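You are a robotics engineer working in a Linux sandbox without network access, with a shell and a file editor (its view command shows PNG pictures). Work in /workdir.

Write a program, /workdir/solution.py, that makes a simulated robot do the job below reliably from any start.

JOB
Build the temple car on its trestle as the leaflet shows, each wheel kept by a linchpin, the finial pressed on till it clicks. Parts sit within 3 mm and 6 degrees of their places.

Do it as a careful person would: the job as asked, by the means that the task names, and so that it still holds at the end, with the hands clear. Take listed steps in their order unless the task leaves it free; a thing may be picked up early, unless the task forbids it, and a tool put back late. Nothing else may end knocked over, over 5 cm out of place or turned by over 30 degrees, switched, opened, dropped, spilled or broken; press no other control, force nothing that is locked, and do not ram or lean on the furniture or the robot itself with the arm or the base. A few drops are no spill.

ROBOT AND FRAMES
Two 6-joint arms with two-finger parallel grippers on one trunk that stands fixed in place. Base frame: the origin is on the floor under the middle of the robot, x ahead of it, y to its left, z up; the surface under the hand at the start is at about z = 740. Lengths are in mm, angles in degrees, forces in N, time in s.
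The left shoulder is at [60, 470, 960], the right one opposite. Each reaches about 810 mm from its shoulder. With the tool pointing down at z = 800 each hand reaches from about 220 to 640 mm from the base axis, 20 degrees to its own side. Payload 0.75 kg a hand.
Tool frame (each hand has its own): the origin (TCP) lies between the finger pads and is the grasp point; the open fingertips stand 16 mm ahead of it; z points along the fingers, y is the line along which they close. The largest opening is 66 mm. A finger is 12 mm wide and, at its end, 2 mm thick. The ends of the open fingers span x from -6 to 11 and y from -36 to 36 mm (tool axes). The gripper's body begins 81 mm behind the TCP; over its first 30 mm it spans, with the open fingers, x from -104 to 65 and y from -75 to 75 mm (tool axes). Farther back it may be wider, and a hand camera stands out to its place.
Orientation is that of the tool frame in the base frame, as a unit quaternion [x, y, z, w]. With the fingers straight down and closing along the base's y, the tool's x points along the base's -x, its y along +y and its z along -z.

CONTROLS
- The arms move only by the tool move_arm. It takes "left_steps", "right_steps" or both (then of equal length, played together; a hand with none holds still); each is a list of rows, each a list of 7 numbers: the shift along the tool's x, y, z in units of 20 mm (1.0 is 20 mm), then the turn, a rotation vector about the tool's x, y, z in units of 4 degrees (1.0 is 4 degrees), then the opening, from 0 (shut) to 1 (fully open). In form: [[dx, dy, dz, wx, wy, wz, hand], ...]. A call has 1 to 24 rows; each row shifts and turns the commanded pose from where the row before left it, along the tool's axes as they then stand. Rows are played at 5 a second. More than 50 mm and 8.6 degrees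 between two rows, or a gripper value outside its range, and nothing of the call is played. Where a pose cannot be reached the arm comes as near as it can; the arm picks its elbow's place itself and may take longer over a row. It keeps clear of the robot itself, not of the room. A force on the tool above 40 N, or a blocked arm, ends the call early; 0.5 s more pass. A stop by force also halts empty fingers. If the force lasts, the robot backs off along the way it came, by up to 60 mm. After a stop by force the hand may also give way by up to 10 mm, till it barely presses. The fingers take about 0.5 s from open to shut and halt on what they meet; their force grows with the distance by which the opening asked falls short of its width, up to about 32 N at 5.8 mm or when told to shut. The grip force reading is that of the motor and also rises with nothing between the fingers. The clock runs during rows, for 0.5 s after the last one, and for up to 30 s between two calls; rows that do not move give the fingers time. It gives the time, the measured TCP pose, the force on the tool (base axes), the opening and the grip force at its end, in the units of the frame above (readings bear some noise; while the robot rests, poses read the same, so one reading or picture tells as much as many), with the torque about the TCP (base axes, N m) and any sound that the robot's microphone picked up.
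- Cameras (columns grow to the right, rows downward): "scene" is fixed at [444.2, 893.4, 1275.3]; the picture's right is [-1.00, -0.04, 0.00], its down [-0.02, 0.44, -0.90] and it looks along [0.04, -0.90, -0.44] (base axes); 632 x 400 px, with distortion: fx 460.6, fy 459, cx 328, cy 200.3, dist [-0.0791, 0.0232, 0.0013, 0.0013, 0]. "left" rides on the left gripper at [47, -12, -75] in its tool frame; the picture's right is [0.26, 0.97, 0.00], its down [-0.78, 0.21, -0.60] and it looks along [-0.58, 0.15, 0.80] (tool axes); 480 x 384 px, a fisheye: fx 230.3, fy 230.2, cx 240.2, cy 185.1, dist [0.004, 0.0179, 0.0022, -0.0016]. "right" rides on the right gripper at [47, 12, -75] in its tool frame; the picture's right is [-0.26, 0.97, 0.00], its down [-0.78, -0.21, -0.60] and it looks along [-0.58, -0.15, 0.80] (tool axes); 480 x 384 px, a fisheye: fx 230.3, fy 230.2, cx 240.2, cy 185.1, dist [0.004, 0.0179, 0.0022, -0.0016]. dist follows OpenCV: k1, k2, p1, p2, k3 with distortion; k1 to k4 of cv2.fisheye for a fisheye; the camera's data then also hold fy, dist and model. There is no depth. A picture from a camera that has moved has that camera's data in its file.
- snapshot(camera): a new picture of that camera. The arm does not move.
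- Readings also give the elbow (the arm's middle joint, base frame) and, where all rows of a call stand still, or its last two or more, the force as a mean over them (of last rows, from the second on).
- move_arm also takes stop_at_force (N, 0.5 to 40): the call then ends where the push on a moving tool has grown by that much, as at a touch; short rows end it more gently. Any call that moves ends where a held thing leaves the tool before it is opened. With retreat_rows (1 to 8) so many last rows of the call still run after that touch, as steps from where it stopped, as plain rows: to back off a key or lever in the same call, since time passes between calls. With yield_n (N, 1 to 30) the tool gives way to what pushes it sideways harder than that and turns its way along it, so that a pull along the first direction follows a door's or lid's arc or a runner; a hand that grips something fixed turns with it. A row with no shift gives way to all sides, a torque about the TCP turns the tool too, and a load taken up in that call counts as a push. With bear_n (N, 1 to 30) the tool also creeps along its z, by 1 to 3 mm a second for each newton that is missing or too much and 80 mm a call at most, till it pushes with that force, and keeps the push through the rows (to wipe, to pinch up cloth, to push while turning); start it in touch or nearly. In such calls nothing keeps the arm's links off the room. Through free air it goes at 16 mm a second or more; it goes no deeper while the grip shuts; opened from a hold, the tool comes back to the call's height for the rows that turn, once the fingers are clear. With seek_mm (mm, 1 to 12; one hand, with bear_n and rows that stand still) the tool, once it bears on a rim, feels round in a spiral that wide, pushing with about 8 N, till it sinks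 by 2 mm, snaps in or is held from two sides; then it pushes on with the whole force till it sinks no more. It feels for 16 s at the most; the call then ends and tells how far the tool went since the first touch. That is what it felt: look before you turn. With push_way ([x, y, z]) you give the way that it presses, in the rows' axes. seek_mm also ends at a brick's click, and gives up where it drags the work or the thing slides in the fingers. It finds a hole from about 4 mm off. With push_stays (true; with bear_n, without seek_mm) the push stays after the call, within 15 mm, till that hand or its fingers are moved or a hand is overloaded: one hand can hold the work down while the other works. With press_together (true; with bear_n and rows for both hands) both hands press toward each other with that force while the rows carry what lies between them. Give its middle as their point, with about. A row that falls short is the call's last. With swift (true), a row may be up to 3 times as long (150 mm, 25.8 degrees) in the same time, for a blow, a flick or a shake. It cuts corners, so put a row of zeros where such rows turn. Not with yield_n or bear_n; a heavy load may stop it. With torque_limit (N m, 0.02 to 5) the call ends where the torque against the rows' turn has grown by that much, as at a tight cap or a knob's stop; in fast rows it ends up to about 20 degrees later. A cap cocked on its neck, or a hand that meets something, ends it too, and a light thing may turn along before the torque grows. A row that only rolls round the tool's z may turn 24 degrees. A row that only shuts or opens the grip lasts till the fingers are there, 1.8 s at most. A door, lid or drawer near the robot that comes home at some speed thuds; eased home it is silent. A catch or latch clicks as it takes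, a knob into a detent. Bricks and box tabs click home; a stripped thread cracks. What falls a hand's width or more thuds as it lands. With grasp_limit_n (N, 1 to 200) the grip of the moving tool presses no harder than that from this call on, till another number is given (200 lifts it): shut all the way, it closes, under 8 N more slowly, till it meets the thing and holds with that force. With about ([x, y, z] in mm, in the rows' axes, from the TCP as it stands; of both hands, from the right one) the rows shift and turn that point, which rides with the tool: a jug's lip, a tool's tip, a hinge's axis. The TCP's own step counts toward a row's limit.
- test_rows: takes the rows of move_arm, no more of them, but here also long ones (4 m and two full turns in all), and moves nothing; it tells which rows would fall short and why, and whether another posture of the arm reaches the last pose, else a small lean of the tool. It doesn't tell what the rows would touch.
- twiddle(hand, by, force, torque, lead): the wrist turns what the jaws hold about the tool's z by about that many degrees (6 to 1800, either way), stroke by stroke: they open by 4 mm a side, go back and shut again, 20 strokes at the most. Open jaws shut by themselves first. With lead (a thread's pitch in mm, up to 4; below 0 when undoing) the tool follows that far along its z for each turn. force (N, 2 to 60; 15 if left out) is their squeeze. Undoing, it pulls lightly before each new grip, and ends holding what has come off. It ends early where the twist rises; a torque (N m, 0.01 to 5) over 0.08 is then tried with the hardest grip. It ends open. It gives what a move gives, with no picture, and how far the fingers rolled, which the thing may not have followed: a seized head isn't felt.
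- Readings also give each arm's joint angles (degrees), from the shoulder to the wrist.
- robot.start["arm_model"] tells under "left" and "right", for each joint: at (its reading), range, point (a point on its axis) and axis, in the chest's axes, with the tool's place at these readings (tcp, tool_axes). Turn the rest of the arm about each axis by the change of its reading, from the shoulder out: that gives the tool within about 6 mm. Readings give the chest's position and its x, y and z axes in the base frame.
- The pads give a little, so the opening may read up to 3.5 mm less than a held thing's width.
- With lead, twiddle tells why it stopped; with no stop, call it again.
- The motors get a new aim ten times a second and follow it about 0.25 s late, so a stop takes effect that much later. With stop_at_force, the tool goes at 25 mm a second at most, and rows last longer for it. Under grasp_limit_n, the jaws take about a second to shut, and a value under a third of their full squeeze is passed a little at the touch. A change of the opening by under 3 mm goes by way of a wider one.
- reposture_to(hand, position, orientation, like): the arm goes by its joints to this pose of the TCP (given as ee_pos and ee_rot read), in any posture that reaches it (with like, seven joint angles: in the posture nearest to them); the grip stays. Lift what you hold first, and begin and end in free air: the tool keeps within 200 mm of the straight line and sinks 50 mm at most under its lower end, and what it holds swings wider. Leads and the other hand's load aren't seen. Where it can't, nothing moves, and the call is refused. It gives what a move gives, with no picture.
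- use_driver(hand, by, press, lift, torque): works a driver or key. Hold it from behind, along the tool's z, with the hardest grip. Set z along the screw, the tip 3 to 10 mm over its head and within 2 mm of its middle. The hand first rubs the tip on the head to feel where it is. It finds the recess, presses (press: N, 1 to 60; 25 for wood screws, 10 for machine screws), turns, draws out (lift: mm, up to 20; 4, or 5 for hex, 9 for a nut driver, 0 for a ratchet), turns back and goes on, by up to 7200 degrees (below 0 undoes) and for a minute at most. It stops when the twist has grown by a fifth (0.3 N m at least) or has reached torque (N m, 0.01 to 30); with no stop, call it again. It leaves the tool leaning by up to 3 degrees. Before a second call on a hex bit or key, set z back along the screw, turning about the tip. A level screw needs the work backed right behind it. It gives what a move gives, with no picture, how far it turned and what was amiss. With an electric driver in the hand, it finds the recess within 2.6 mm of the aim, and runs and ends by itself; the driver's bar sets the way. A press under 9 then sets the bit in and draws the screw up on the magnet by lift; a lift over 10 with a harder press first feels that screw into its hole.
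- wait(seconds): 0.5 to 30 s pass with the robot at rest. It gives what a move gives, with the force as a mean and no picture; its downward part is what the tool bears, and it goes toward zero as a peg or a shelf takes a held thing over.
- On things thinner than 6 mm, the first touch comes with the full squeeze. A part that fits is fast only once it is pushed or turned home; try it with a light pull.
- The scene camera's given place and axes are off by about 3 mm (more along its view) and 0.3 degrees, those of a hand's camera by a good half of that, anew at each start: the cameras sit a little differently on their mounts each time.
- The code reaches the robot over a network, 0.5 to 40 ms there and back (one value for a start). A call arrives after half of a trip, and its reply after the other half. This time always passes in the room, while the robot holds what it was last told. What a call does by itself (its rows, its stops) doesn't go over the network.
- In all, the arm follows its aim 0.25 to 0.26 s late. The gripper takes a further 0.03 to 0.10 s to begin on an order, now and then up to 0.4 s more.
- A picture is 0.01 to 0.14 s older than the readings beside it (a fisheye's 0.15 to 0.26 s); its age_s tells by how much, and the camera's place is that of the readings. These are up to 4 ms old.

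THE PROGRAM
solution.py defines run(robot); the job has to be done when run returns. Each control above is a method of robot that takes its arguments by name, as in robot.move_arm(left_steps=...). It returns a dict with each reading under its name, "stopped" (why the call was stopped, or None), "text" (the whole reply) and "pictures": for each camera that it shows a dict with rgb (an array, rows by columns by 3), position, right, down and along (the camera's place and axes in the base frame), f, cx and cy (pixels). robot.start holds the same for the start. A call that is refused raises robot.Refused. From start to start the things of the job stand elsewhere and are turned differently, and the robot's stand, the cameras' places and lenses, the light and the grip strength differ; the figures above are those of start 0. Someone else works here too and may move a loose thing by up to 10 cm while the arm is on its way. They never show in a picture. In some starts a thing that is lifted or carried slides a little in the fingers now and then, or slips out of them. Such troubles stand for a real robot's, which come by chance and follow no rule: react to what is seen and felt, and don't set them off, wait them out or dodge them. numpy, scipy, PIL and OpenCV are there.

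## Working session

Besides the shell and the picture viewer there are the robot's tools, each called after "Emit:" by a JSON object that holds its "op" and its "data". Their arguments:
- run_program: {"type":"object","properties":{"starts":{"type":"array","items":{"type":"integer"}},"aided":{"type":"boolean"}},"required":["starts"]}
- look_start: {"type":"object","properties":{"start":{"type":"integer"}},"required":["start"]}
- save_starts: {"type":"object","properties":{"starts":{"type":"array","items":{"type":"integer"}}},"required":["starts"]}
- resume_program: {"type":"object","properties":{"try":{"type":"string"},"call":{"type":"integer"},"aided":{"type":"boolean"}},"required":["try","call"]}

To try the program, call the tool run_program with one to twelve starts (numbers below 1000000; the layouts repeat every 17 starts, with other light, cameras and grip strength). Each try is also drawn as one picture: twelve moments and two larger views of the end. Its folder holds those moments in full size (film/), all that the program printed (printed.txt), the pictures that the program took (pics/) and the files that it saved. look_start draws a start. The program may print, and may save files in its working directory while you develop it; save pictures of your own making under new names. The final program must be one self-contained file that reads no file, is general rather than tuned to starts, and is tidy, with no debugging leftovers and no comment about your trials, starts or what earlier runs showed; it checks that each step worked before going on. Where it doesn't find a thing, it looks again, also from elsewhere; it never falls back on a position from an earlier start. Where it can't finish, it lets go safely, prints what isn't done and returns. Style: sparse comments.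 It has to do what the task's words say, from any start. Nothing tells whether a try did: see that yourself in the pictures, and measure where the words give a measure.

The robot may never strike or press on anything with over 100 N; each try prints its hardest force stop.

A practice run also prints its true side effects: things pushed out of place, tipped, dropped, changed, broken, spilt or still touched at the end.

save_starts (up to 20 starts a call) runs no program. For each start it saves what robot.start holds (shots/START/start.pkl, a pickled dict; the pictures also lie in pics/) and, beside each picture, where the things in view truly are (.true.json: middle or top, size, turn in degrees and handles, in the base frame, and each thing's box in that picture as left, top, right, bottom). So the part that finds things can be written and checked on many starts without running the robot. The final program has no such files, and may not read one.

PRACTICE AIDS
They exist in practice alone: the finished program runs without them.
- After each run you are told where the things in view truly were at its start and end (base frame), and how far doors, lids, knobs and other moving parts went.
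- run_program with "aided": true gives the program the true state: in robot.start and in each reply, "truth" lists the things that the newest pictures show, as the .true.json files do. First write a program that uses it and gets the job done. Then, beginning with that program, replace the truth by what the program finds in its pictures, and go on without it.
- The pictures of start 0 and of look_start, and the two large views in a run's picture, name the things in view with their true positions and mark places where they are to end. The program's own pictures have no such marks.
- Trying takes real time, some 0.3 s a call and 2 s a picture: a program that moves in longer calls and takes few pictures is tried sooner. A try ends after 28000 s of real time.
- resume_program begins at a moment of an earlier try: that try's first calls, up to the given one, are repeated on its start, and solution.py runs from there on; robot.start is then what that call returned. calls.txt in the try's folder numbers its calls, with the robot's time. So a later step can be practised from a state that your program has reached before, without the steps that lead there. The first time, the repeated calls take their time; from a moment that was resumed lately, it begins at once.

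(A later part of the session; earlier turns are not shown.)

```bash
cd /workdir && cat src/a_base.py src/b_shapes.py src/c_models.py
```

```text
"""Builds the temple car with two arms, guided by edge models of the parts in the hand cameras."""
import copy
import functools
import itertools

import cv2
import numpy as np
from scipy.optimize import least_squares
from scipy.spatial.distance import cdist
from scipy.spatial.transform import Rotation

EX, EY, EZ = np.eye(3)
DEG = np.pi / 180
SIDE = {'left': 1, 'right': -1}
CORNERS = [(1, 1), (1, -1), (-1, 1), (-1, -1)]
norm = np.linalg.norm


class Trouble(Exception):
    """A step did not work and has to be tried anew."""


def unit(v):
    v = np.asarray(v, float)
    return v / np.maximum(norm(v, axis=-1, keepdims=True), 1e-12)


def skew(v):
    return np.array([[0, -v[2], v[1]], [v[2], 0, -v[0]], [-v[1], v[0], 0]])


def rot(v):
    a = norm(v)
    if a < 1e-12:
        return np.eye(3)
    k = skew(np.asarray(v) / a)
    return np.eye(3) + np.sin(a) * k + (1 - np.cos(a)) * k @ k


def rotvec(m):
    return Rotation.from_matrix(m[:3, :3]).as_rotvec()


def angle(a, b):
    return np.arctan2(norm(skew(a) @ b), np.dot(a, b))


def swing(a, b):
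    """The shortest turn that takes direction a to direction b."""
    axis = skew(a) @ b
    if norm(axis) < 1e-9:
        axis = skew(a) @ (EX if abs(a[0]) < 0.9 else EY)
    return rot(unit(axis) * angle(a, b))


def frame(p=(0, 0, 0), r=np.eye(3)):
    t = np.eye(4)
    t[:3, :3], t[:3, 3] = r, p
    return t


def inv(t):
    return frame(-t[:3, :3].T @ t[:3, 3], t[:3, :3].T)


def apply(t, x):
    return np.asarray(x, float) @ t[:3, :3].T + t[:3, 3]


def turns(axis, angles):
    """Frames turned about one axis by each of the angles."""
    k, a = np.pad(skew(axis), (0, 1)), np.asarray(angles, float)[..., None, None]
    return np.eye(4) + np.sin(a) * k + (1 - np.cos(a)) * (k @ k)


def shifted(t, d):
    return frame(d) @ t


def nudged(t, d):
    """Shifts t by d[:3] and turns it about its own origin by d[3:], in the outer frame's axes."""
    return frame(t[:3, 3] + d[:3], rot(d[3:]) @ t[:3, :3])


def offset(a, b):
    """The nudge that takes b to a."""
    return np.r_[a[:3, 3] - b[:3, 3], rotvec(a[:3, :3] @ b[:3, :3].T)]


def spread(shift, turn):
    """Covariance of a nudge from its deviations in mm and degrees."""
    return np.diag(np.r_[np.ones(3) * shift, np.ones(3) * turn * DEG] ** 2)


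# ---------------------------------------------------------------- shapes

PAINTS = {
    'none': (110, 100, 80), 'mat': (172, 157, 117), 'table': (112, 74, 46), 'teak': (120, 82, 51),
    'beech': (194, 149, 85), 'red': (182, 62, 44), 'yellow': (186, 130, 34), 'green': (68, 98, 51),
    'pink': (190, 90, 105), 'white': (220, 208, 172), 'orange': (205, 95, 35), 'blue': (54, 73, 128),
    'gold': (165, 116, 31), 'black': (47, 39, 28), 'hole': (45, 28, 14), 'socket': (60, 14, 8), 'hand': (35, 32, 28)}
PAINT = {name: i for i, name in enumerate(PAINTS)}
PALETTE = np.array(list(PAINTS.values()), float) / PAINTS['mat']


class Lathe:
    """A turned shape: (radius, height, paint from here on), running upward on the outside."""

    def __init__(self, profile, at=np.eye(4)):
        self.at = at
        self.r, self.z = np.array([p[:2] for p in profile], float).T
        names = itertools.accumulate((p[2:] for p in profile[:-1]), lambda a, b: b or a)
        self.paint = np.array([PAINT[n[0]] for n in names])
        self.dr, self.dz = np.diff(self.r), np.diff(self.z)
        self.length = np.hypot(self.dr, self.dz)
        self.nr, self.nz = self.dz / self.length, -self.dr / self.length
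        self.middle = EZ * (self.z.min() + self.z.max()) / 2
        self.radius = np.hypot(self.r, self.z - self.middle[2]).max()
        self.corners = np.array([(a * self.r.max(), b * self.r.max(), z)
                                 for a, b in CORNERS for z in (self.z.min(), self.z.max())])

    def cast(self, o, d):
        nr, nz = self.nr, self.nz
        c0 = nr * self.r[:-1] + nz * (self.z[:-1] - o[2])
        c1 = -nz * d[:, 2:]
        dd, od, oo = (d[:, :2] ** 2).sum(1)[:, None], (d[:, :2] @ o[:2])[:, None], o[:2] @ o[:2]
        a, b, c = nr ** 2 * dd - c1 ** 2, nr ** 2 * od - c0 * c1, nr ** 2 * oo - c0 ** 2
        with np.errstate(all='ignore'):
            root = np.where(np.abs(nr) < 1e-6, 0, np.sqrt(b * b - a * c))
            t = (-b - np.sign(nr) * root) / a
            r = np.sqrt(dd * t * t + 2 * od * t + oo) - self.r[:-1]
            z = o[2] + t * d[:, 2:] - self.z[:-1]
            s = (r * self.dr + z * self.dz) / self.length ** 2
            t = np.where((t > 0) & (s >= 0) & (s <= 1) & (np.abs(r * nr + z * nz) < 1e-3), t, np.inf)
        k, t = t.argmin(1), t.min(1)
        out = unit(o[:2] + np.minimum(t, 1e5)[:, None] * d[:, :2])
        return t, self.paint[k], np.c_[out * nr[k, None], nz[k]]

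    def edges(self, o, pitch):
        step = pitch * norm(o - self.middle)
        far, way = np.hypot(*o[:2]) + 1e-9, np.arctan2(o[1], o[0])
        lean = self.nz * (o[2] - self.z[:-1]) - self.nr * self.r[:-1]
        points, tangents = [np.zeros((0, 3))], [np.zeros((0, 3))]
        for k in np.flatnonzero(self.r > 0.3):
            i, j = max(k - 1, 0), min(k, len(lean) - 1)
            count = max(8, int(2 * np.pi * self.r[k] / step))
            a = (np.arange(count) + 0.37 * k) * 2 * np.pi / count
            seen = self.nr[[i, j], None] * far * np.cos(a) + lean[[i, j], None] > 0
            marked = i == j or self.paint[i] != self.paint[j] or \
                self.nr[i] * self.nr[j] + self.nz[i] * self.nz[j] < 0.3
            a = a[seen.any(0) if marked else seen[0] != seen[1]] + way
            points.append(np.c_[self.r[k] * np.cos(a), self.r[k] * np.sin(a), 0 * a + self.z[k]])
            tangents.append(np.c_[-np.sin(a), np.cos(a), 0 * a])
        for k in np.flatnonzero(np.abs(lean) < np.abs(self.nr) * far):
            count = int(self.length[k] / step + 0.7)
            for sign in (1, -1):
                a = way + sign * np.arccos(-lean[k] / (self.nr[k] * far))
                out = np.array([np.cos(a), np.sin(a), 0])
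                along = out * self.dr[k] + EZ * self.dz[k]
                s = (np.arange(count) + 0.5)[:, None] / max(count, 1)
                points.append(out * self.r[k] + EZ * self.z[k] + s * along)
                tangents.append(0 * s + along / self.length[k])
        return np.vstack(points), np.vstack(tangents)

    def distance(self, x):
        r = np.hypot(x[:, 0], x[:, 1])[:, None] - np.maximum(self.r[:-1], self.r[1:])
        z = np.abs(x[:, 2:] - self.z[:-1] - self.dz / 2) - np.abs(self.dz) / 2
        return (np.hypot(np.maximum(r, 0), np.maximum(z, 0)) + np.minimum(np.maximum(r, z), 0)).min(1)


class Box:
    """A box by its spans; with taper, the x and y spans at its upper end differ."""

    def __init__(self, x, y, z, paint, top=None, taper=None):
        ends = (x, y), taper or (x, y)
        grid = np.array([[[(a, b, c) for a in sorted(xs)] for b in sorted(ys)] for (xs, ys), c in zip(ends, z)], float)
        self.at, self.corners = np.eye(4), grid.reshape(8, 3)
        self.middle = self.corners.mean(0)
        self.radius = norm(self.corners - self.middle, axis=1).max()
        faces = np.array([grid.take(i, k).reshape(4, 3) for k in range(3) for i in (0, 1)])
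        normal = unit(np.cross(faces[:, 3] - faces[:, 0], faces[:, 2] - faces[:, 1]))
        self.normal = normal * np.sign((normal * (faces[:, 0] - self.middle)).sum(1))[:, None]
        self.level = (self.normal * faces[:, 0]).sum(1)
        self.paint = np.array([PAINT[name] for name in [paint, top or paint] + 4 * [paint]])
        self.lines = [(grid.take(j, m).take(i, k), 2 * k + i, 2 * m + j)
                      for k, m in ((0, 1), (0, 2), (1, 2)) for i in (0, 1) for j in (0, 1)]

    def cast(self, o, d):
        slope = d @ self.normal.T
        with np.errstate(all='ignore'):
            t = (self.level - self.normal @ o) / slope
        enter, leave = np.where(slope < 0, t, -np.inf), np.where(slope >= 0, t, np.inf).min(1)
        k, t = enter.argmax(1), enter.max(1)
        return np.where((t > 0) & (t < leave), t, np.inf), self.paint[k], self.normal[k]

    def edges(self, o, pitch):
        step = 1.5 * pitch * max(norm(o - self.middle), self.radius)
        seen = self.normal @ o > self.level
        points, tangents = [np.zeros((0, 3))], [np.zeros((0, 3))]
        for (a, b), i, j in self.lines:
            count = int(norm(b - a) / step + 0.5)
            if count and (seen[i] or seen[j]):
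                points.append(a + (np.arange(count)[:, None] + 0.5) / count * (b - a))
                tangents.append(np.tile(unit(b - a), (count, 1)))
        return np.vstack(points), np.vstack(tangents)

    def distance(self, x):
        q = x @ self.normal.T - self.level
        return norm(np.maximum(q, 0), axis=1) + np.minimum(q.max(1), 0)


class CrossHole(Lathe):
    """The mouth of an upright hole in a round bar that runs along y."""

    def __init__(self, bore, bar, at):
        super().__init__([(bore, bar + 0.02, 'hole'), (0, bar + 0.02)], at)
        self.bar = bar

    def edges(self, o, pitch):
        points, tangents = super().edges(o, pitch / 2)
        points[:, 2] = np.sqrt(self.bar ** 2 - points[:, 0] ** 2) + 0.02
        return points, tangents


class Thing:
    """Shapes with exact edges, and bulk that only hides things or stands in the way."""

    def __init__(self, shapes, bulk=(), pose=np.eye(4)):
        self.shapes, self.solids, self.pose = shapes, list(shapes) + list(bulk), pose


def cast(things, eye, rays):
    """Distance, paint, surface normal and index of the first thing on each ray."""
    far, paint = np.full(len(rays), np.inf), np.zeros(len(rays), int)
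    normal, which = np.tile(EZ, (len(rays), 1)), np.full(len(rays), -1)
    for n, thing in enumerate(things):
        for shape in thing.solids:
            at = thing.pose @ shape.at
            to = apply(at, shape.middle) - eye
            gap = to @ to - shape.radius ** 2
            k = np.flatnonzero(rays @ to > np.sqrt(gap)) if gap > 0 else np.arange(len(rays))
            if len(k):
                t, p, m = shape.cast((eye - at[:3, 3]) @ at[:3, :3], rays[k] @ at[:3, :3])
                hit = t < far[k]
                k = k[hit]
                far[k], paint[k], normal[k], which[k] = t[hit], p[hit], m[hit] @ at[:3, :3].T, n
    return far, paint, normal, which


def clearance(balls, things, most=30.0):
    """The least gap between each set of balls (x, y, z, radius) and the things."""
    centres, radii = balls[..., :3].reshape(-1, 3), balls[..., 3].ravel()
    gap = np.full(len(radii), most)
    if len(radii):
        low, high = balls[..., :3].min(-2).reshape(-1, 3), balls[..., :3].max(-2).reshape(-1, 3)
        index = np.arange(len(radii)).reshape(len(low), -1)
        for thing in things:
            for shape in thing.solids:
                at = thing.pose @ shape.at
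                box, pad = apply(at, shape.corners), most + radii.max()
                k = index[((low < box.max(0) + pad) & (high > box.min(0) - pad)).all(1)].ravel()
                k = k[np.maximum(box.min(0) - centres[k], centres[k] - box.max(0)).max(1) < radii[k] + gap[k]]
                gap[k] = np.minimum(gap[k], shape.distance(apply(inv(at), centres[k])) - radii[k])
    return gap.reshape(balls.shape[:-1]).min(-1)


def shaded(paint, normal):
    return PALETTE[paint] * (0.68 + 0.32 * normal[:, 2:])


# ---------------------------------------------------------------- the kit, in the frame of its board

DECK, AXLE, TABLE = 61.7, 31.8, -18.0


def span(half, middle=0.0):
    return middle - half, middle + half


def sockets(height):
    return [Lathe([(5.4, 0.02, 'socket'), (0, 0.02)], frame((38 * a, 38 * b, height))) for a, b in CORNERS]


def board_model():
    shapes = [Box((-194, 114), span(424), (-2, 0), 'mat'), Box(span(83.7), span(45.6), (0, 20.9), 'teak')]
    for s in (1, -1):
        shapes += [Box(span(12.9, -35), span(35.8, 182.5 * s), (0, 21.3), 'teak'),
                   Box(span(14.9, 55), span(43.8, 182.5 * s), (0, 13.1), 'teak'),
                   Box(span(29.5, 30), span(3.8, 325 + 20 * s), (0, 8.2), 'teak')]
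        shapes += [Box(span(19.6, -125), span(3.2, y + 9.6 * s), (0, 11.3), 'teak') for y in (-215, -150, 150, 215)]
    return Thing(shapes, [Box((-200, 120), span(430), (TABLE, -1), 'teak'),
                          Box((-260, 500), span(700), (-60, TABLE), 'table')] +
                 [Box(span(3, 80 * s), span(30), (20, 32), 'teak') for s in (1, -1)])


def car_model():
    shapes = [Box(span(69.9), span(49.9), (50.3, DECK), 'red'),
              Lathe([(3.8, DECK, 'beech'), (3.8, 69), (2.8, 70), (0, 70)])] + sockets(DECK)
    for a, b in CORNERS:
        shapes += [Lathe([(9.2, 40, 'yellow'), (9.2, 52.4), (6, 52.4, 'beech'), (6, 91.8), (4.5, 93.8), (0, 93.8)],
                         frame((48 * a, 0, AXLE), swing(EZ, b * EY))),
                   CrossHole(2, 6, frame((48 * a, 82 * b, AXLE)))]
    return Thing(shapes, [Box(span(76), span(50), (42, 46), 'yellow'), Box(span(68), span(48), (45, 52), 'yellow'),
                          Box(span(64), span(36), (20, 45), 'hole')])


def dome(paint, profile):
    return [Lathe([(4.5, 0, paint)] + profile + [(4.5, profile[-1][1], 'hole'), (4.5, 0)])]


class Kind:
    """A sort of part; grips are the heights and radii at which the fingers may hold it."""

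    def __init__(self, name, count, shapes, grips):
        self.name, self.count, self.shapes, self.grips = name, count, shapes, grips


WHEEL = Kind('wheel', 4, [Lathe([
    (7, -9, 'yellow'), (11.8, -9), (11.8, -5.25, 'red'), (14.7, -5.25, 'green'), (18.8, -5.25, 'red'),
    (23.2, -5.25, 'yellow'), (25.5, -5.25, 'red'), (28.4, -5.25), (28.4, 5.25), (25.5, 5.25, 'yellow'),
    (23.2, 5.25, 'red'), (18.8, 5.25, 'green'), (14.7, 5.25, 'red'), (11.8, 5.25, 'yellow'), (11.8, 9),
    (7, 9, 'hole'), (7, -9)])], [(0, 28.4)])
PIN = Kind('linchpin', 4, [Lathe([
    (0, 0, 'black'), (1.6, 0), (1.6, 20.3), (5.5, 20.3), (5.7, 30.8), (2.5, 36), (0, 36)])], [(28, 5.7)])
SEAT = Kind('lotus seat', 1, [Lathe([
    (0, 0, 'pink'), (15.8, 0), (15.8, 8.9), (11.9, 15.2), (18.5, 26.8), (18.5, 27.7), (5, 27.7, 'white'), (9, 34.2),
    (0, 48)])], [(7, 15.8)])
PILLAR = Kind('pillar', 4, [Lathe([
    (0, 0, 'beech'), (4.85, 0), (4.85, 11, 'green'), (8.7, 11), (8.7, 13, 'yellow'), (8.7, 17.6, 'green'), (5.9, 24.6),
    (7.3, 41.3, 'red'), (7.3, 47.9, 'green'), (5.9, 64.1), (8.7, 71.2, 'yellow'), (8.7, 76.5, 'green'), (8.7, 78.8),
    (4.85, 78.8, 'beech'), (4.85, 88.5), (3.5, 90), (0, 90)])], [(45, 7.3), (75, 8.7)])
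ROOF = Kind('roof', 1, [Box(span(51.9), span(51.9), (0, 7.3), 'red'), Lathe([
    (29, 7.3, 'green'), (29.6, 9, 'yellow'), (29.6, 19.5), (25.7, 24.2), (4, 24.2, 'beech'), (4, 89.5), (2.8, 91),
    (0, 91)])] + sockets(7.3), [(45, 4)])
ORANGE = Kind('orange dome', 1, dome('orange', [(20, 0), (27, 7), (24, 12.5), (16, 17.5)]), [(8, 27)])
BLUE = Kind('blue dome', 1, dome('blue', [(15, 0), (21.8, 5.9), (19.6, 11.7), (13.2, 16.5)]), [(8, 22)])
WHITE = Kind('white dome', 1, dome('white', [(15.5, 0), (17.2, 8), (15, 15), (10, 21.3)]), [(8, 17)])
FINIAL = Kind('finial', 1, [Lathe([
    (0, 0, 'gold'), (8.7, 0), (8.7, 10.6), (5.4, 14.4), (7.8, 18.3), (2.75, 28.7), (0, 35)])], [(8, 8.7)])
KINDS = WHEEL, PIN, SEAT, PILLAR, ROOF, ORANGE, BLUE, WHITE, FINIAL
```

```bash
cd /workdir && cat src/d_vision.py src/e_arm.py
```

```text
# ---------------------------------------------------------------- pictures

GRID = 4


def tone(rgb):
    """Log brightness and two colour ratios."""
    rgb = rgb + 0.1
    total = rgb.sum(-1)
    return np.stack([0.3 * np.log(total), 1.2 * (rgb[..., 0] - rgb[..., 1]) / total,
                     1.2 * (rgb[..., 1] - rgb[..., 2]) / total], -1)


def lookup(image, uv):
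    flat = np.asarray(uv, np.float32).reshape(-1, 2)
    rows = np.resize(flat, (len(flat) // 1024 + 1, 1024, 2))
    out = cv2.remap(image, rows, None, cv2.INTER_LINEAR, borderMode=cv2.BORDER_REPLICATE)
    return out.reshape((-1,) + image.shape[2:])[:len(flat)].reshape(uv.shape[:-1] + image.shape[2:])


class View:
    """A picture with the pose of its camera."""

    def __init__(self, picture):
        self.raw = np.asarray(picture['rgb'])
        axes = np.c_[picture['right'], picture['down'], picture['along']]
        self.pose = frame(picture['position'], Rotation.from_matrix(axes).as_matrix())
        self.f = np.array([picture['f'], picture.get('fy', picture['f'])])
        self.centre = np.array([picture['cx'], picture['cy']])
        self.dist = np.r_[picture.get('dist', []), np.zeros(5)][:5]
        self.fisheye = picture.get('model') == 'fisheye'
        self.size = np.array(self.raw.shape[1::-1])
        self.usable = np.zeros(self.raw.shape[:2], np.uint8)
        self.usable[3:-3, 3:-3] = 1
        if self.fisheye:
            rim = cv2.morphologyEx((self.raw.max(2) < 6).astype(np.uint8), cv2.MORPH_OPEN, np.ones((7, 7)))
            v, u = np.indices(rim.shape)
            rim[np.hypot(u - self.centre[0], v - self.centre[1]) < 0.95 * self.f[0]] = 0
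            self.usable[cv2.dilate(rim, np.ones((13, 13))) > 0] = 0
        self.lens = self.usable
        self.balance(PAINTS['mat'])

    def balance(self, mat):
        self.rgb = (self.raw / np.asarray(mat)).astype(np.float32)
        self.tone = tone(cv2.GaussianBlur(self.rgb, (0, 0), 0.7))

    def pixels(self, x):
        x = apply(inv(self.pose), x)
        k = self.dist
        if self.fisheye:
            r = np.hypot(x[..., 0], x[..., 1]) + 1e-12
            a = np.minimum(np.arctan2(r, x[..., 2]), 1.6)
            s = a * a
            xy = x[..., :2] * (a * (1 + s * (k[0] + s * (k[1] + s * (k[2] + s * k[3])))) / r)[..., None]
        else:
            u, v = np.moveaxis(np.clip(x[..., :2] / np.maximum(x[..., 2:], 1e-6), -1.5, 1.5), -1, 0)
            s = u * u + v * v
            g = 1 + s * (k[0] + s * (k[1] + s * k[4]))
            xy = np.stack([u * g + 2 * k[2] * u * v + k[3] * (s + 2 * u * u),
                           v * g + 2 * k[3] * u * v + k[2] * (s + 2 * v * v)], -1)
        return xy * self.f + self.centre

    def rays(self, uv):
        xy = ((np.asarray(uv, float) - self.centre) / self.f).reshape(-1, 1, 2)
        if self.fisheye:
            xy = cv2.fisheye.undistortPoints(xy, np.eye(3), self.dist[:4])
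        else:
            xy = cv2.undistortPoints(xy, np.eye(3), self.dist)
        return unit(np.c_[xy[:, 0], np.ones(len(xy))]) @ self.pose[:3, :3].T

    def expect(self, things):
        """The paints that the things would show, on a coarse grid."""
        v, u = np.indices(self.size[::-1] // GRID) * GRID + (GRID - 1) / 2
        return cast(things, self.pose[:3, 3], self.rays(np.dstack([u, v])))[1].reshape(u.shape)

    def hide(self, things):
        hidden = cv2.dilate(np.uint8(self.expect(things) > 0), np.ones((3, 3)))
        self.usable = self.lens * (1 - cv2.resize(hidden, self.size, interpolation=cv2.INTER_NEAREST))

    def shows(self, uv):
        k = np.clip(np.rint(uv), 0, self.size - 1).astype(int)
        return self.usable[k[..., 1], k[..., 0]] > 0


class Outline:
    """The edges of some things that a view should show, with the colours expected on both sides."""

    def __init__(self, view, things, scene, pitch=3.0):
        self.view = view
        eye, pixel = view.pose[:3, 3], 1 / view.f[0]
        points, tangents, owner = [], [], []
        for thing in things:
            for shape in thing.shapes:
                at = thing.pose @ shape.at
                x, t = shape.edges((eye - at[:3, 3]) @ at[:3, :3], pitch * pixel)
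                owner.append(np.full(len(x), len(points)))
                points.append(apply(at, x))
                tangents.append(t @ at[:3, :3].T)
        x, t, owner = np.vstack(points), np.vstack(tangents), np.concatenate(owner)
        keep = view.shows(view.pixels(x))
        x, t, owner = x[keep], t[keep], owner[keep]
        far = norm(x - eye, axis=1)
        ray = (x - eye) / far[:, None]
        side = unit(np.cross(t, ray))
        depth, paint, normal, _ = cast(scene, eye, unit(np.vstack([ray + s * pixel * side for s in (0, -1.2, 1.2)])))
        depth, colour = depth.reshape(3, -1), shaded(paint, normal).reshape(3, -1, 3)
        paint = paint.reshape(3, -1)
        jump = tone(colour[2]) - tone(colour[1])
        keep = (depth[0] > far - 0.7) & (norm(jump, axis=1) > 0.05) & (np.abs((t * ray).sum(1)) < 0.97)
        self.x, self.side, self.jump = x[keep], (side * far[:, None] * pixel)[keep], jump[keep]
        self.paint, self.owner = paint[1:, keep], owner[keep]

    def project(self, x, move=np.eye(4)):
        uv = self.view.pixels(x)
        return uv, unit(self.view.pixels(x + self.side @ move[:3, :3].T) - uv)

    def slopes(self, x, pivot):
        """How each point's pixel moves with a nudge about the pivot."""
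        uv = self.view.pixels(x)
        j = np.stack([(self.view.pixels(x + 0.01 * e) - uv) / 0.01 for e in np.eye(3)], -1)
        return np.concatenate([j, np.cross((x - pivot)[:, None], j)], -1)

    def search(self, uv, normal, reach):
        """How far off, along its normal, the picture shows each edge, and how clearly."""
        s = np.arange(-np.ceil(reach) - 1.5, np.ceil(reach) + 1.6, 0.5)
        along = normal[:, ::-1] * (1, -1)
        at = uv[:, None, None] + normal[:, None, None] * s[:, None, None] + along[:, None, None] * [[-0.8], [0.8]]
        line = lookup(self.view.rgb, at).mean(2)
        shade = tone(line)
        jump, s = shade[:, 4:] - shade[:, :-4], s[2:-2]
        want = norm(self.jump, axis=1)[:, None]
        match = (jump * (self.jump / want)[:, None]).sum(2)
        match *= np.clip(match / (norm(jump, axis=2) + 1e-6), 0, 1) ** 2
        quality = np.clip(match / (0.45 * want + 0.02), 0, 1.5)
        slope = norm(line[:, 3:-1] - line[:, 1:-3] + 0.5 * (line[:, 4:] - line[:, :-4]), axis=2)
        peak = (slope[:, 1:-1] >= slope[:, :-2]) & (slope[:, 1:-1] > slope[:, 2:])
        k = 1 + (peak * quality[:, 1:-1] * np.exp(-0.5 * (s[1:-1] / reach) ** 2)).argmax(1)
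        i = np.arange(len(uv))
        a, b, c = slope[i, k - 1], slope[i, k], slope[i, k + 1]
        miss = s[k] + 0.25 * np.clip((c - a) / np.maximum(2 * b - a - c, 1e-6), -1, 1)
        good = peak[i, k - 1] & self.view.shows(uv + normal * miss[:, None])
        return miss, good * np.clip((quality[i, k] - 0.2) / 0.5, 0, 1)


class Fit:
    """Moves outlines, as one rigid body, onto the edges in their pictures."""

    def __init__(self, outlines, pivot, cov, start=np.zeros(6)):
        self.outlines = [o for o in outlines if len(o.x)]
        self.pivot, self.prior, self.cov = np.array(pivot, float), cov, cov
        self.nudge, self.info = np.array(start), np.zeros((6, 6))
        self.share, self.count = 0.0, 0.0

    @property
    def move(self):
        return nudged(frame(self.pivot), self.nudge) @ frame(-self.pivot)

    def rough(self, draws=1500):
        """Random search within the prior, on pictures that are blurred less and less."""
        if not self.outlines:
            return self
        rng = np.random.default_rng(0)
        sets = []
        for o in self.outlines:
            k = rng.permutation(len(o.x))[:400 // len(self.outlines)]
            uv, normal = o.project(o.x)
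            want = norm(o.jump[k], axis=1)[:, None]
            sets.append((o.view, uv[k], normal[k], o.slopes(o.x[k], self.pivot), o.jump[k] / want / (want + 0.1)))
        mean, cov, stiff = self.nudge, self.prior, np.linalg.inv(self.prior)
        for _ in range(5):
            tries = np.vstack([mean, rng.multivariate_normal(mean, cov, draws, method='eigh')])
            score = -0.004 * np.einsum('ni,ij,nj->n', tries, stiff, tries)
            for view, uv, normal, slopes, jump in sets:
                at = uv + (tries @ slopes.reshape(-1, 6).T).reshape(len(tries), -1, 2)
                blur = float(np.clip(0.2 * np.median(at.std(0)), 1, 4))
                image = cv2.GaussianBlur(view.tone, (0, 0), 0.7 * blur)
                seen = lookup(image, at + normal * blur) - lookup(image, at - normal * blur)
                match = np.einsum('nki,ki->nk', seen, jump.astype(np.float32))
                match *= np.abs(match) / (norm(seen, axis=2) * norm(jump, axis=1) + 1e-6)
                score += (np.clip(match, -0.2, 0.6) * view.shows(at)).mean(1) / len(sets)
            best = tries[np.argsort(-score)[:25]]
            mean, cov = best[0], 0.7 * (best - best[0]).T @ (best - best[0]) / len(best) + 0.02 * cov
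            draws = 500
        self.nudge = mean
        return self

    def fine(self, reaches=(4, 2.5, 1.5)):
        stiff = np.linalg.inv(self.prior)
        for reach in reaches if self.outlines else ():
            rows, move = [], self.move
            for o in self.outlines:
                x = apply(move, o.x)
                o.uv, o.normal = o.project(x, move)
                o.miss, o.clear = o.search(o.uv, o.normal, reach)
                j = np.einsum('ni,nij->nj', o.normal, o.slopes(x, self.pivot + self.nudge[:3]))
                rows.append(np.c_[j, o.miss, o.clear, np.minimum(norm(o.jump, axis=1) / 0.25, 1)])
            rows = np.vstack(rows)
            j, (miss, clear, bold) = rows[:, :6], rows[:, 6:].T
            step = np.zeros(6)
            for scale in np.geomspace(reach / 2, max(reach / 5, 0.5), 5):
                w = clear * bold / (1 + ((miss - j @ step) / scale) ** 2) ** 1.5
                self.info = (j.T * w) @ j
                self.cov = np.linalg.inv(self.info + stiff)
                step = self.cov @ ((j.T * w) @ miss - stiff @ self.nudge)
            self.nudge = self.nudge + step
            self.count = float((bold * clear * (np.abs(miss - j @ step) < 1)).sum())
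            self.share = self.count / bold.sum()
        return self


# ---------------------------------------------------------------- arms

OPEN = 66.0
UPPER, FOREARM, WRIST = np.array([59.55, 0, 300]), 300.0, 199.8
LIMITS = np.array([(-120, 120), (-60, 65), (24, 160), (-166, 166), (16, 119), (-166, 166)]).T * DEG
MOUNT = {'left': frame((47.1, -12.5, -75.2), rot((-0.5444, -0.4185, 1.2644))),
         'right': frame((47.1, 12.5, -75.2), rot((-0.4482, -0.5827, 1.7594)))}
HAND = [Box(span(30), span(75), (-110, -79), 'hand'), Box(span(32), span(36), (-235, -110), 'hand'),
        Box((-118, -30), span(26), (-168, -97), 'hand')]


def links(q):
    """Frames of the upper arm, the forearm, the wrist and the tool, seen from the shoulder."""
    q = np.moveaxis(q, -1, 0)
    upper = turns(EZ, q[0]) @ turns(EY, q[1])
    fore = upper @ frame(UPPER) @ turns(EY, q[2])
    wrist = fore @ frame(FOREARM * EZ) @ turns(EZ, q[3]) @ turns(EY, q[4])
    return upper, fore, wrist, wrist @ turns(EZ, q[5]) @ frame(WRIST * EZ)


def joints(tool):
    x, y, z = np.moveaxis(tool[..., :3, 3] - WRIST * tool[..., :3, 2], -1, 0)
    far, upper = np.sqrt(x * x + y * y + z * z), norm(UPPER)
    waist, line = np.arctan2(y, x), np.arccos(z / far)
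    with np.errstate(invalid='ignore'):
        shoulder = line - np.arccos((upper ** 2 + far ** 2 - FOREARM ** 2) / (2 * upper * far)) - angle(UPPER, EZ)
        fore = line + np.arccos((FOREARM ** 2 + far ** 2 - upper ** 2) / (2 * FOREARM * far))
    m = turns(EY, -fore) @ turns(EZ, -waist) @ tool
    return np.stack([waist, shoulder, fore - shoulder, np.arctan2(m[..., 1, 2], m[..., 0, 2]),
                     np.arccos(np.clip(m[..., 2, 2], -1, 1)), np.arctan2(m[..., 2, 1], -m[..., 2, 0])], -1)


def strain(q):
    """Grows as joints come near their limits."""
    room = np.nan_to_num(np.minimum(q - LIMITS[0], LIMITS[1] - q), nan=-1)
    return np.where(room.min(-1) > 0, np.exp(-np.abs(room) / (10 * DEG)).sum(-1), np.inf)


def fingers(width):
    """The two fingertips, and the rest of the fingers."""
    tips, rest = [], []
    for s in (1, -1):
        end, knee, root = (s * (width / 2 + np.array(y)) for y in ((0, 1.4), (4.5, 20.2), (6.5, 29)))
        tips.append(Box((-17.8, 17.7), knee, (-28, 16.8), 'hand', taper=((-1.45, 8.4), end)))
        rest += [Box((-27, 34), root, (-48, -28), 'hand', taper=((-17.8, 17.7), knee)),
                 Box((-27, 34), root, (-79, -48), 'hand')]
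    return tips, rest


def cover(box, counts, radius):
    """Balls strung through a box."""
    steps = [np.linspace(0, 1, n) if n > 1 else np.array([0.5]) for n in counts]
    x, y, z = (np.c_[1 - s, s] for s in steps)
    inner = box.corners - np.clip(box.corners - box.middle, -0.55 * radius, 0.55 * radius)
    centres = np.einsum('ai,bj,ck,ijkd->abcd', z, y, x, inner.reshape(2, 2, 2, 3)).reshape(-1, 3)
    return np.c_[centres, np.full(len(centres), radius)]


def hand_balls(name, width):
    balls = [cover(HAND[0], (3, 7, 1), 22), cover(HAND[1], (1, 1, 3), 50), cover(HAND[2], (2, 1, 2), 36),
             [(54, -13 * SIDE[name], -84, 20)]]
    for s in (1, -1):
        for back in (1, 3.2, 6, 10, 15, 22, 31, 42, 54, 66, 80):
            radius = min(0.9 + 0.17 * back, 14)
            low, high = max(-1.45 - 0.365 * back, -27) + 0.7 * radius, 8.4 + 0.21 * back - 0.7 * radius
            high += 12 * (back > 60)
            balls += [(x, s * (width / 2 + 0.1 * back + radius), 16.8 - back, radius)
                      for x in np.linspace(low, high, 4 if back < 5 else 3)]
    return np.vstack(balls)


def carried(poses, balls):
    centres = balls[:, :3] @ np.swapaxes(poses[..., :3, :3], -1, -2) + poses[..., None, :3, 3]
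    return np.concatenate([centres, np.broadcast_to(balls[:, 3:], centres.shape[:-1] + (1,))], -1)


class Arm:
    """One arm in the board's frame. It learns the errors of its readings from its camera."""

    PRIOR = np.r_[np.full(6, 2.5 * DEG), np.full(3, 30), 0.3 * DEG, 0.3 * DEG, 2 * DEG]

    def __init__(self, robot, name):
        self.robot, self.name = robot, name
        self.shoulder = frame((60, 470 * SIDE[name], 960))
        self.stand = self.base = self.shoulder
        self.mount, self.errors, self.sights = MOUNT[name], np.zeros(12), []
        self.way, self.bias, self.want = np.zeros(6), np.zeros(6), None
        self.opening, self.load, self.hold, self.busy = OPEN, None, None, False
        self.white, self.selfies = PAINTS['mat'], []
        self.read(robot.start)
        self.aim = self.q
        radii = self.balls(self.q, OPEN)[:, 3]
        self.coarse = (radii > 15) | (np.arange(len(radii)) % 4 == 0)

    def read(self, reply):
        turn = Rotation.from_quat(reply[self.name + '_ee_rot']).as_matrix()
        self.q = joints(inv(self.shoulder) @ frame(reply[self.name + '_ee_pos'], turn))
        self.width, self.reply = reply[self.name + '_width'], reply
        if self.load:
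            self.load.pose = self.tool() @ self.hold

    def tool(self, q=None):
        return self.base @ links((self.q if q is None else q) + self.errors[:6])[-1]

    def solve(self, tool):
        return joints(inv(self.base) @ tool) - self.errors[:6]

    def slopes(self, point):
        """How a frame that rides with the tool moves with each joint."""
        here = self.tool() @ point
        return np.array([offset(t @ point, here) for t in self.tool(self.q + 1e-5 * np.eye(6))]).T / 1e-5

    def calibrate(self, camera, cov):
        """Refits joint offsets and base to all camera poses found so far, and most closely to this one."""
        self.sights.append((self.q, camera, cov))
        q, seen, cov = (np.array(a) for a in zip(*self.sights[:-40][:8], *self.sights[-40:]))
        floor = np.r_[np.ones(len(q) - 1), 0.1][:, None, None] * spread(0.4, 0.1)
        weight = np.linalg.inv(np.linalg.cholesky(cov + floor))

        def misses(errors):
            cameras = nudged(self.stand, errors[6:]) @ links(q + errors[:6])[-1] @ self.mount
            turn = Rotation.from_matrix(seen[:, :3, :3] @ cameras[:, :3, :3].swapaxes(1, 2)).as_rotvec()
            miss = np.einsum('nij,nj->ni', weight, np.c_[seen[:, :3, 3] - cameras[:, :3, 3], turn])
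            return np.r_[miss.ravel(), errors / self.PRIOR]

        self.errors = least_squares(misses, self.errors, x_scale=self.PRIOR, loss='soft_l1', f_scale=2, max_nfev=12).x
        self.base = nudged(self.stand, self.errors[6:])
        self.read(self.reply)

    def balls(self, q, width):
        upper, fore, _, tool = (self.base @ t for t in links(q + self.errors[:6]))
        along = np.linspace(0, 1, 6)[:, None]
        return np.concatenate([carried(tool, hand_balls(self.name, width)),
                               carried(fore, along * (0, 0, 260, 0) + (0, 0, 0, 48)),
                               carried(upper, along[2:] * (0, 0, 300, 0) + (0, 0, 0, 55))], -2)

    def things(self):
        """The gripper and the forearm as they stand."""
        tips, rest = fingers(self.width)
        fore = self.base @ links(self.q + self.errors[:6])[1]
        eye = Box((42, 67), span(13, -13 * SIDE[self.name]), (-98, -80), 'hand')
        return [Thing(tips, rest + HAND + [eye], self.tool()),
                Thing([], [Box(span(30), span(34), (-50, FOREARM), 'hand')], fore)]

    def send(self, aims, rest=0):
        """Plays joint aims as rows; the robot keeps the last aim between calls."""
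        poses = links(np.vstack([self.aim] + list(aims) + rest * [aims[-1]]))[-1]
        steps = [inv(a) @ b for a, b in zip(poses, poses[1:])]
        rows = [np.r_[s[:3, 3] / 20, rotvec(s) / (4 * DEG), self.opening / OPEN].round(6).tolist() for s in steps]
        for first in range(0, len(rows), 24):
            self.read(self.robot.move_arm(**{self.name + '_steps': rows[first:first + 24]}))
            if self.reply['stopped'] or 'out of reach' in self.reply['text']:
                self.aim = self.q
                raise Trouble(f'the {self.name} arm stopped: {self.reply["stopped"] or "out of reach"}')
        self.aim = aims[-1]

    def repose(self, q):
        """An absolute move, after which the robot's aim is known exactly."""
        tool = self.shoulder @ links(q)[-1]
        like = np.insert(q / DEG * ((-1, 1, 1, -1, 1, -1) if self.name == 'left' else 1), 2, 0)
        self.read(self.robot.reposture_to(hand=self.name, position=tool[:3, 3].tolist(), like=like.tolist(),
                                          orientation=Rotation.from_matrix(tool[:3, :3]).as_quat().tolist()))
        self.aim, self.want = q, self.q

    def grip(self, opening):
        self.opening = min(opening, OPEN)
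        self.send([self.aim], 1)

    def lead(self, q):
        """How far the aim has to run ahead of the joints, against their sag and their friction."""
        reach = norm(links(q)[-1][:2, 3]) / 1000
        sag = np.array([0, 0.33 + 1.9 * reach, 0.1 + 0.65 * reach, 0, 0, 0])
        play = np.array([0.11, 0.5 + 1.2 * reach, 0.32, 0.08, 0.15, 0.08])
        return (play * self.way - sag) * DEG

    def follow(self, path, pace=36.0):
        aims = [self.aim]
        for a, b in zip(path, path[1:]):
            self.way = np.sign(b - a)
            start, end = aims[-1], b + self.lead(b)
            poses = links(np.linspace(start, end, 21))[-1]
            moves = np.array([offset(s, t) for s, t in zip(poses, poses[1:])])
            count = 20 * max(norm(moves[:, :3], axis=1).max() / pace, norm(moves[:, 3:], axis=1).max() / (7.5 * DEG))
            count = int(max(count, np.abs(end - start).max() / (10 * DEG)))
            share = np.cumsum(np.r_[0.4, np.ones(count), 0.5, 0.2])
            aims += list(start + (end - start) * share[:, None] / share[-1])
        self.bias, self.want = np.zeros(6), path[-1]
        self.send(aims[1:], 1)
        self.learn(np.eye(4))

    def learn(self, point):
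        self.miss = offset(self.tool(self.want) @ point, self.tool() @ point)
        self.bias += self.miss * np.repeat(GAINS[:2], 3)

    def step(self, target, point=np.eye(4), rest=0):
        """One short move that brings a frame on the tool to the target."""
        want, aim = (self.solve(t @ inv(point)) for t in (target, nudged(target, self.bias)))
        if not np.isfinite(want + aim).all():
            raise Trouble(f'the {self.name} arm is at the end of its reach')
        slopes = self.slopes(point)
        move = want - self.want + GAINS[2] * np.linalg.solve(slopes, self.miss * np.repeat((1, 0), 3))
        move *= norm(slopes[:3], axis=0) + 20
        way, before = self.way, self.lead(want)
        self.way = np.clip(way + move / GAINS[3], -1, 1)
        start, end = self.aim + self.lead(want) - before, aim + self.lead(want)
        count = int(norm(offset(self.tool(end), self.tool(start)) * np.repeat((1, 100), 3)) / 7) + 1
        self.want = want
        self.send(np.linspace(start, end, count + 1)[int(abs(self.way - way)[1] < 0.5):], rest)
        self.learn(point)

    def glide(self, target, point=np.eye(4), stride=12.0):
        """A straight move in corrected steps."""
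        start = self.tool(self.want) @ point
        way = offset(target, start)
        count = int(max(norm(way[:3]) / stride, norm(way[3:]) / (5 * DEG)) + 0.99)
        for k in range(1, count + 1):
            self.step(nudged(start, way * k / count), point)


GAINS = [0.45, 0.15, 0.5, 0.5]
```

```bash
cd /workdir && cat src/f_motion.py src/g_sight.py dev/exp8.py dev/rec.py dev/env.py build.sh
```

```text
# ---------------------------------------------------------------- getting about

class Room:
    """What stands where, and how the arms get past it."""

    def __init__(self, robot):
        self.robot = robot
        self.arms = left, right = [Arm(robot, name) for name in SIDE]
        left.other, right.other = right, left
        self.board, self.car = board_model(), car_model()
        self.leaflet = Thing([], [Box((172, 500), (-220, 430), (TABLE, 290), 'none', taper=((270, 500), (-220, 430)))])
        self.trunk = Thing([], [Box((-300, 200), span(610), (0, 835), 'none')] +
                           [Box(span(90, 60), span(90, 470 * s), (835, 900), 'none') for s in (1, -1)])
        self.parts = []
        self.anchor(frame((-520, 0, -760)), self.arms)

    def anchor(self, base, arms):
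        self.trunk.pose = base
        for arm in arms:
            arm.stand = arm.base = base @ arm.shoulder

    def things(self, *but):
        parts = [p for p in self.parts if p.pose is not None and p not in but]
        return [self.board, self.car, self.trunk] + parts

    def room(self, arm, q, width, hold=None, load=None, but=()):
        """The gap between the things and an arm in the postures q, with what it holds."""
        balls = arm.balls(q, width)
        if load:
            balls = np.concatenate([balls, carried(arm.tool(q) @ hold, load.kind.balls)], -2)
        return clearance(balls, self.things(load, arm.other.load, *but) + [self.leaflet])

    def body(self, arm, q):
        balls = arm.balls(q, arm.width)[..., arm.coarse, :]
        if arm.load:
            balls = np.concatenate([balls, carried(arm.tool(q) @ arm.hold, arm.load.kind.balls[::3])], -2)
        return balls

    def apart(self, arm, q):
        """The gap between the two arms."""
        a, b = self.body(arm, q), self.body(arm.other, arm.other.q)
        gap = cdist(a[..., :3].reshape(-1, 3), b[:, :3]) - b[:, 3]
        return (gap.min(1).reshape(a.shape[:-1]) - a[..., 3]).min(-1)

    def route(self, arm, goal):
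        """The shortest of a family of joint paths that rise, cross over and come down."""
        def gaps(q):
            return np.minimum(self.room(arm, q, arm.width, arm.hold, arm.load), self.apart(arm, q) - 15)

        ends = np.array([arm.q, goal])
        tips, tight = arm.tool(ends)[:, :3, 3], gaps(ends)

        @functools.cache
        def free(i, j):
            q = np.linspace(nodes[i], nodes[j], int(lengths[i, j] / (1.6 * DEG)) + 2)
            need = np.minimum((tight - 2 + 0.25 * cdist(arm.tool(q)[:, :3, 3], tips)).min(1), 24)
            return all((gaps(q[k]) > need[k]).all() for k in (slice(0, None, 4), slice(None)))

        lifts = [(0, -s, e, 0, 0, 0) for s, e in ((0, 0), (4, 0), (4, 6), (8, 2), (9, 12), (6, -8), (14, 5), (16, 20),
                                                  (14, -12), (24, 12), (24, -15), (36, 30))]
        nodes = np.clip((ends[:, None] + np.array(lifts) * DEG).reshape(-1, 6), *(LIMITS + [[-0.1], [0.08]]))
        nodes = np.vstack([nodes, np.r_[ends[:, 0].mean(), 0, 85 * DEG, ends[:, 3:].mean(0)]])
        lengths = cdist(*2 * [nodes * (1, 1, 0.8, 0.4, 0.4, 0.25)])
        n = len(lifts)
        paths = [list(dict.fromkeys((0, i, *via, n + j, n))) for i in range(n) for j in range(n) for via in ((), (-1,))]
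        for path in sorted(paths, key=lambda p: lengths[p[:-1], p[1:]].sum() + 0.03 * len(p)):
            if all(free(*edge) for edge in sorted(zip(path, path[1:]), key=lambda edge: lengths[edge])):
                return nodes[path]

    def travel(self, arm, goal, pace=36.0):
        path = self.route(arm, goal) if self.apart(arm, goal) > 15 else None
        if path is None and not arm.other.busy:
            self.park(arm.other)
            path = self.route(arm, goal)
        if path is None:
            raise Trouble(f'no free way for the {arm.name} arm')
        arm.follow(path, pace)

    def park(self, arm):
        goal = np.array([-10 * SIDE[arm.name], 0, 95, 0, 60, 0]) * DEG
        if np.abs(arm.q - goal).max() > 3 * DEG and (path := self.route(arm, goal)) is not None:
            arm.follow(path)

    def vantages(self, arm, spot, favour, distances=(190, 240), marks=None, but=()):
        """Postures from which the arm's camera sees the spot, the best first."""
        sight = inv(arm.mount @ turns(EX, 21 * DEG))
        ways = turns(EZ, np.arange(0, 360, 15) * DEG)[:, None] @ turns(EY, np.arange(107, 180, 13) * DEG)
        ways = (ways[..., None, :, :] @ turns(EZ, np.arange(0, 360, 30) * DEG)).reshape(-1, 4, 4)
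        tools = np.concatenate([frame(spot) @ ways @ frame(-far * EZ) @ sight for far in distances])
        q, eyes = arm.solve(tools), (tools @ arm.mount)[:, :3, 3]
        cost = strain(q) + favour(unit(eyes - spot)) + norm(eyes - spot, axis=1) / 200
        cost += 0.25 * np.nan_to_num(norm(q - arm.q, axis=1))
        order = np.argsort(cost)[:min(np.isfinite(cost).sum(), 600)]
        for some in np.array_split(order, len(order) // 40 + 1):
            good = self.room(arm, q[some], arm.width, arm.hold, arm.load) > 26
            if arm.other.busy:
                good &= self.apart(arm, q[some]) > 50
            for k in some[good]:
                if marks is not None:
                    hands = arm.other.things() if arm.other.busy else []
                    far = cast(self.things(*but) + hands, eyes[k], unit(marks - eyes[k]))[0]
                    if (far > norm(marks - eyes[k], axis=1) - 2).mean() < 0.6:
                        continue
                yield q[k]

    def face(self, arm, spot, favour, *args, **kwargs):
        for q in itertools.islice(self.vantages(arm, np.asarray(spot, float), favour, *args, **kwargs), 0, 30, 6):
            try:
                self.travel(arm, q)
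                return True
            except Trouble as trouble:
                print(trouble)
        return False


# ---------------------------------------------------------------- seeing

def toward(way, weight=3.0):
    return lambda ways: weight * (1 - ways @ unit(way))


def deck_in(view):
    """Where a view shows the red deck, at its height."""
    grid = np.stack(np.meshgrid(np.arange(-220, 221, 4), np.arange(-340, 341, 4), DECK, indexing='ij'), -1)[:, :, 0]
    uv = view.pixels(grid)
    shade = lookup(view.tone, uv)
    red = np.float32((shade[..., 1] > 0.24) & (shade[..., 2] < 0.11) & view.shows(uv))
    score = cv2.blur(red, (25, 35)) - 0.5 * cv2.blur(red, (35, 45))
    if score.max() > 0.45:
        return grid[np.unravel_index(score.argmax(), score.shape)] * (1, 1, 0)


class Sight(Room):
    """Takes pictures and keeps the model of the room true to them."""

    def register(self, view, pivot, cov, draws=1500):
        """Corrects the pose of a view by the edges of the board and the car."""
        for wide in (True, False):
            outline = Outline(view, [self.board, self.car], self.things())
            if wide:
                fit = Fit([outline], pivot, cov).rough(draws).fine((6, 4))
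            else:
                fit = Fit([outline], view.pose[:3, 3], spread(3, 1)).fine()
            view.pose = inv(fit.move) @ view.pose
        return fit

    def look(self, arm):
        view = View(self.robot.snapshot(camera=arm.name)['pictures'][arm.name])
        view.balance(arm.white)
        if len(arm.sights) < 3 and not arm.load:
            self.find_fingers(arm, view)
        view.pose = arm.tool() @ arm.mount
        view.hide(arm.things() + arm.other.things())
        if arm.sights:
            cov, draws = (spread(8, 2), 3000) if len(arm.sights) < 5 else (spread(2, 0.5), 300)
            fit = self.register(view, view.pose[:3, 3], cov, draws)
        else:
            deck = deck_in(view)
            if deck is None:
                return None
            self.anchor(shifted(arm.stand @ inv(arm.shoulder), -deck), [a for a in self.arms if not a.sights])
            view.pose = shifted(view.pose, -deck)
            fit = self.register(view, DECK * EZ, spread((8, 8, 15), 3), 6000)
        view.share = fit.share
        if fit.share > 0.4 and fit.count > 60:
            arm.calibrate(view.pose, fit.cov)
        view.pose, view.hands = arm.tool() @ arm.mount, arm.things() + arm.other.things()
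        view.hide(view.hands)
        mat = cv2.erode(np.uint8(view.expect(self.things()) == PAINT['mat']), None) & view.usable[2::GRID, 2::GRID]
        if mat.sum() > 200 and arm.sights:
            arm.white = np.percentile(view.raw[2::GRID, 2::GRID][mat > 0], 60, axis=0)
            view.balance(arm.white)
        return view

    def find_fingers(self, arm, view):
        """Finds how the camera sits on the hand from the outline of the fingertips."""
        hand = Thing(*fingers(arm.width))
        arm.selfies.append((copy.copy(view), hand))
        for view, _ in arm.selfies:
            view.pose = MOUNT[arm.name]
        outlines = [Outline(view, [hand], [hand]) for view, hand in arm.selfies]
        fit = Fit(outlines, view.pose[:3, 3], spread((1.5, 1.5, 2.2), 0.15)).rough().fine()
        if fit.share > 0.4:
            arm.mount = inv(fit.move) @ MOUNT[arm.name]

    def find_board(self):
        for arm in self.arms:
            arm.repose(arm.q)
        for arm, y in itertools.product(self.arms, (0, 120, -120, 0, 220, -220)):
            if not arm.sights and self.face(arm, (0, y, DECK), toward((-1, SIDE[arm.name], 3)), (340,)):
                self.look(arm)
        if not all(arm.sights for arm in self.arms):
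            raise Trouble('the chassis is not to be seen')

    def survey(self):
        views = []
        for arm in self.arms:
            for spot, way in (((-140, 60, 0), (-0.3, 1, 3)), ((80, 150, 0), (0, 1, 2)), ((50, 330, 0), (0.3, 0.3, 2)),
                              ((-130, 330, 0), (0.3, -0.5, 2)), ((-110, 190, 0), (-1, 0.6, 2))):
                mirror = np.array((1, SIDE[arm.name], 1))
                if self.face(arm, spot * mirror, toward(way * mirror, 6), (290,)):
                    views.append(self.look(arm))
        return views


def main(robot):
    w=Sight(robot); w.parts=[Thing([],[Box(span(250,-40),span(440),(0,100),'none')])]; w.parts=[]
    look=w.look
    def l2(arm):
        t=time.time(); v=look(arm); print(arm.name,v and round(v.share,2),len(arm.sights),arm.errors[:6]/DEG,arm.errors[6:9],arm.mount[:3,3],arm.tool()[:3,3],arm.q/DEG,round(time.time()-t,1)); V.append(v); return v
    V=[]; w.look=l2
    w.find_board(); w.survey()
    if type(robot).__name__=='Replay': return w,V
    def T(p,az,t): return frame(p,rot(EZ*az*DEG)@rot(EY*(180-t)*DEG))
    a=w.arms[0]; w.park(a.other); a.grip(0); tip=frame((3.5,0,16.8))
    t=min((T((0,18,100),az,tl) for az in(-60,-45,-30,-15) for tl in(25,35,45,55)),key=lambda t:strain(a.solve(shifted(t,-50*EZ)@inv(tip))))
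    w.travel(a,a.solve(t@inv(tip))); E=[]
    for i in range(16): t=shifted(t,-2*EZ); a.step(t,tip); E.append(a.miss[:3])
    print('q',a.q/DEG); print(np.array(E).T); w.look(a)
    c=a.tool(a.aim)
    for i in range(1,12):
        a.send([a.solve(shifted(c,-3*i*EZ))],3); print(3*i,(a.tool()@tip)[:3,3],a.reply['left_mean force'],(a.aim-a.q)/DEG)
    w.look(a); a.glide(shifted(t,25*EZ),tip)
    t=frame((0,62,85),t[:3,:3]); a.glide(t,tip); t=shifted(t,-30*EZ); a.glide(t,tip,5); t=shifted(t,-6*EY); a.glide(t,tip,2); c=a.tool(a.aim)
    for i in range(1,8):
        a.send([a.solve(shifted(c,-3*i*EY))],3); print(3*i,(a.tool()@tip)[:3,3],a.reply['left_mean force'],(a.aim-a.q)/DEG)
    a.glide(shifted(t,(0,10,60)),tip); v=w.look(a)
    f=Fit([Outline(v,[w.board],w.things())],(0,0,0),spread(3,1)).fine(); g=Fit([Outline(v,[w.car],w.things())],(0,0,0),spread(3,1)).fine(); print(f.nudge,g.nudge)
import pickle,time,traceback,zlib
np.set_printoptions(suppress=True,precision=1,linewidth=200)
class Recorder:
    """logs every call and reply so that a try can be replayed offline"""
    def __init__(s,robot):
        s.robot,s.start,s.Refused=robot,robot.start,robot.Refused; s.f=open('calls.pkl','wb'); s.n=0; s.put(('start',{},dict(robot.start)))
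    def put(s,x): pickle.dump(x,s.f); s.f.flush()
    def __getattr__(s,name):
        def call(**k):
            r=getattr(s.robot,name)(**k); s.n+=1; s.put((name,k,dict(r))); return r
        return call
def run(robot):
    try: main(Recorder(robot))
    except Exception: print(traceback.format_exc())
    print(' '*3000)
import sys,pickle,time,glob
sys.path.insert(0,'/workdir')
from tools import mont,zoom
for f in sorted(glob.glob('/workdir/src/*.py')): exec(compile(open(f).read(),f,'exec'))
np.set_printoptions(suppress=True,linewidth=200,precision=2)
def plot(series,w=600,h=170,title='',lim=None):
    im=np.full((h,w,3),255,np.uint8); lo=min(np.nanmin(s) for s in series); hi=max(np.nanmax(s) for s in series)+1e-9
    if lim: lo,hi=lim
    y0=int(h-5-(0-lo)/(hi-lo)*(h-20)); cv2.line(im,(0,y0),(w,y0),(190,190,190))
    for s,c in zip(series,[(255,0,0),(0,150,0),(0,0,255),(0,0,0),(200,0,200)]):
        p=np.c_[np.linspace(5,w-5,len(s)),h-5-(np.array(s)-lo)/(hi-lo)*(h-20)].astype(np.int32); cv2.polylines(im,[p],False,c,1)
        for a in p: cv2.circle(im,tuple(map(int,a)),1,c)
    cv2.putText(im,f'{title} {lo:.2f}..{hi:.2f}',(5,12),0,.45,(0,0,0)); im[-1]=0; im[:,-1]=0; return im
def draw(view,outs,scale=2,flip=True):
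    im=cv2.resize(view.raw,None,fx=scale,fy=scale,interpolation=cv2.INTER_CUBIC)
    for o in outs:
        uv,n=o.project(o.x); miss,cl=o.search(uv,n,1.5) if len(uv) else ([],[])
        for a,m,c in zip(uv,miss,cl):
            q=(a+.5)*scale-.5
            cv2.circle(im,(int(q[0]*8),int(q[1]*8)),6,(0,255,255) if c>0.3 and abs(m)<1 else (255,0,255),-1,cv2.LINE_AA,3)
    return np.ascontiguousarray(im[::-1,::-1]) if flip and view.fisheye else im
def calls(folder):
    f=open(folder+'/calls.pkl','rb'); L=[]
    try:
        while 1: L.append(pickle.load(f))
    except Exception: return L
class Replay:
    """answers with the recorded replies; resynchronises at pictures"""
    class Refused(Exception): pass
    def __init__(s,folder): s.L=calls(folder); s.start=s.L[0][2]; s.n=0
    def __getattr__(s,name):
        def call(**k):
            s.n+=1
            if s.n>=len(s.L): raise EOFError
            assert s.L[s.n][0]==name,(s.n,name,s.L[s.n][0])
            return s.L[s.n][2]
        return call
#!/bin/sh
# build.sh [dev script]: with a script, wraps its main(robot) in the recorder
cd /workdir
if [ -n "$1" ]; then cat src/[a-y]*.py "$@" dev/rec.py > solution.py; else cat src/*.py > solution.py; fi
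python -m py_compile solution.py
```

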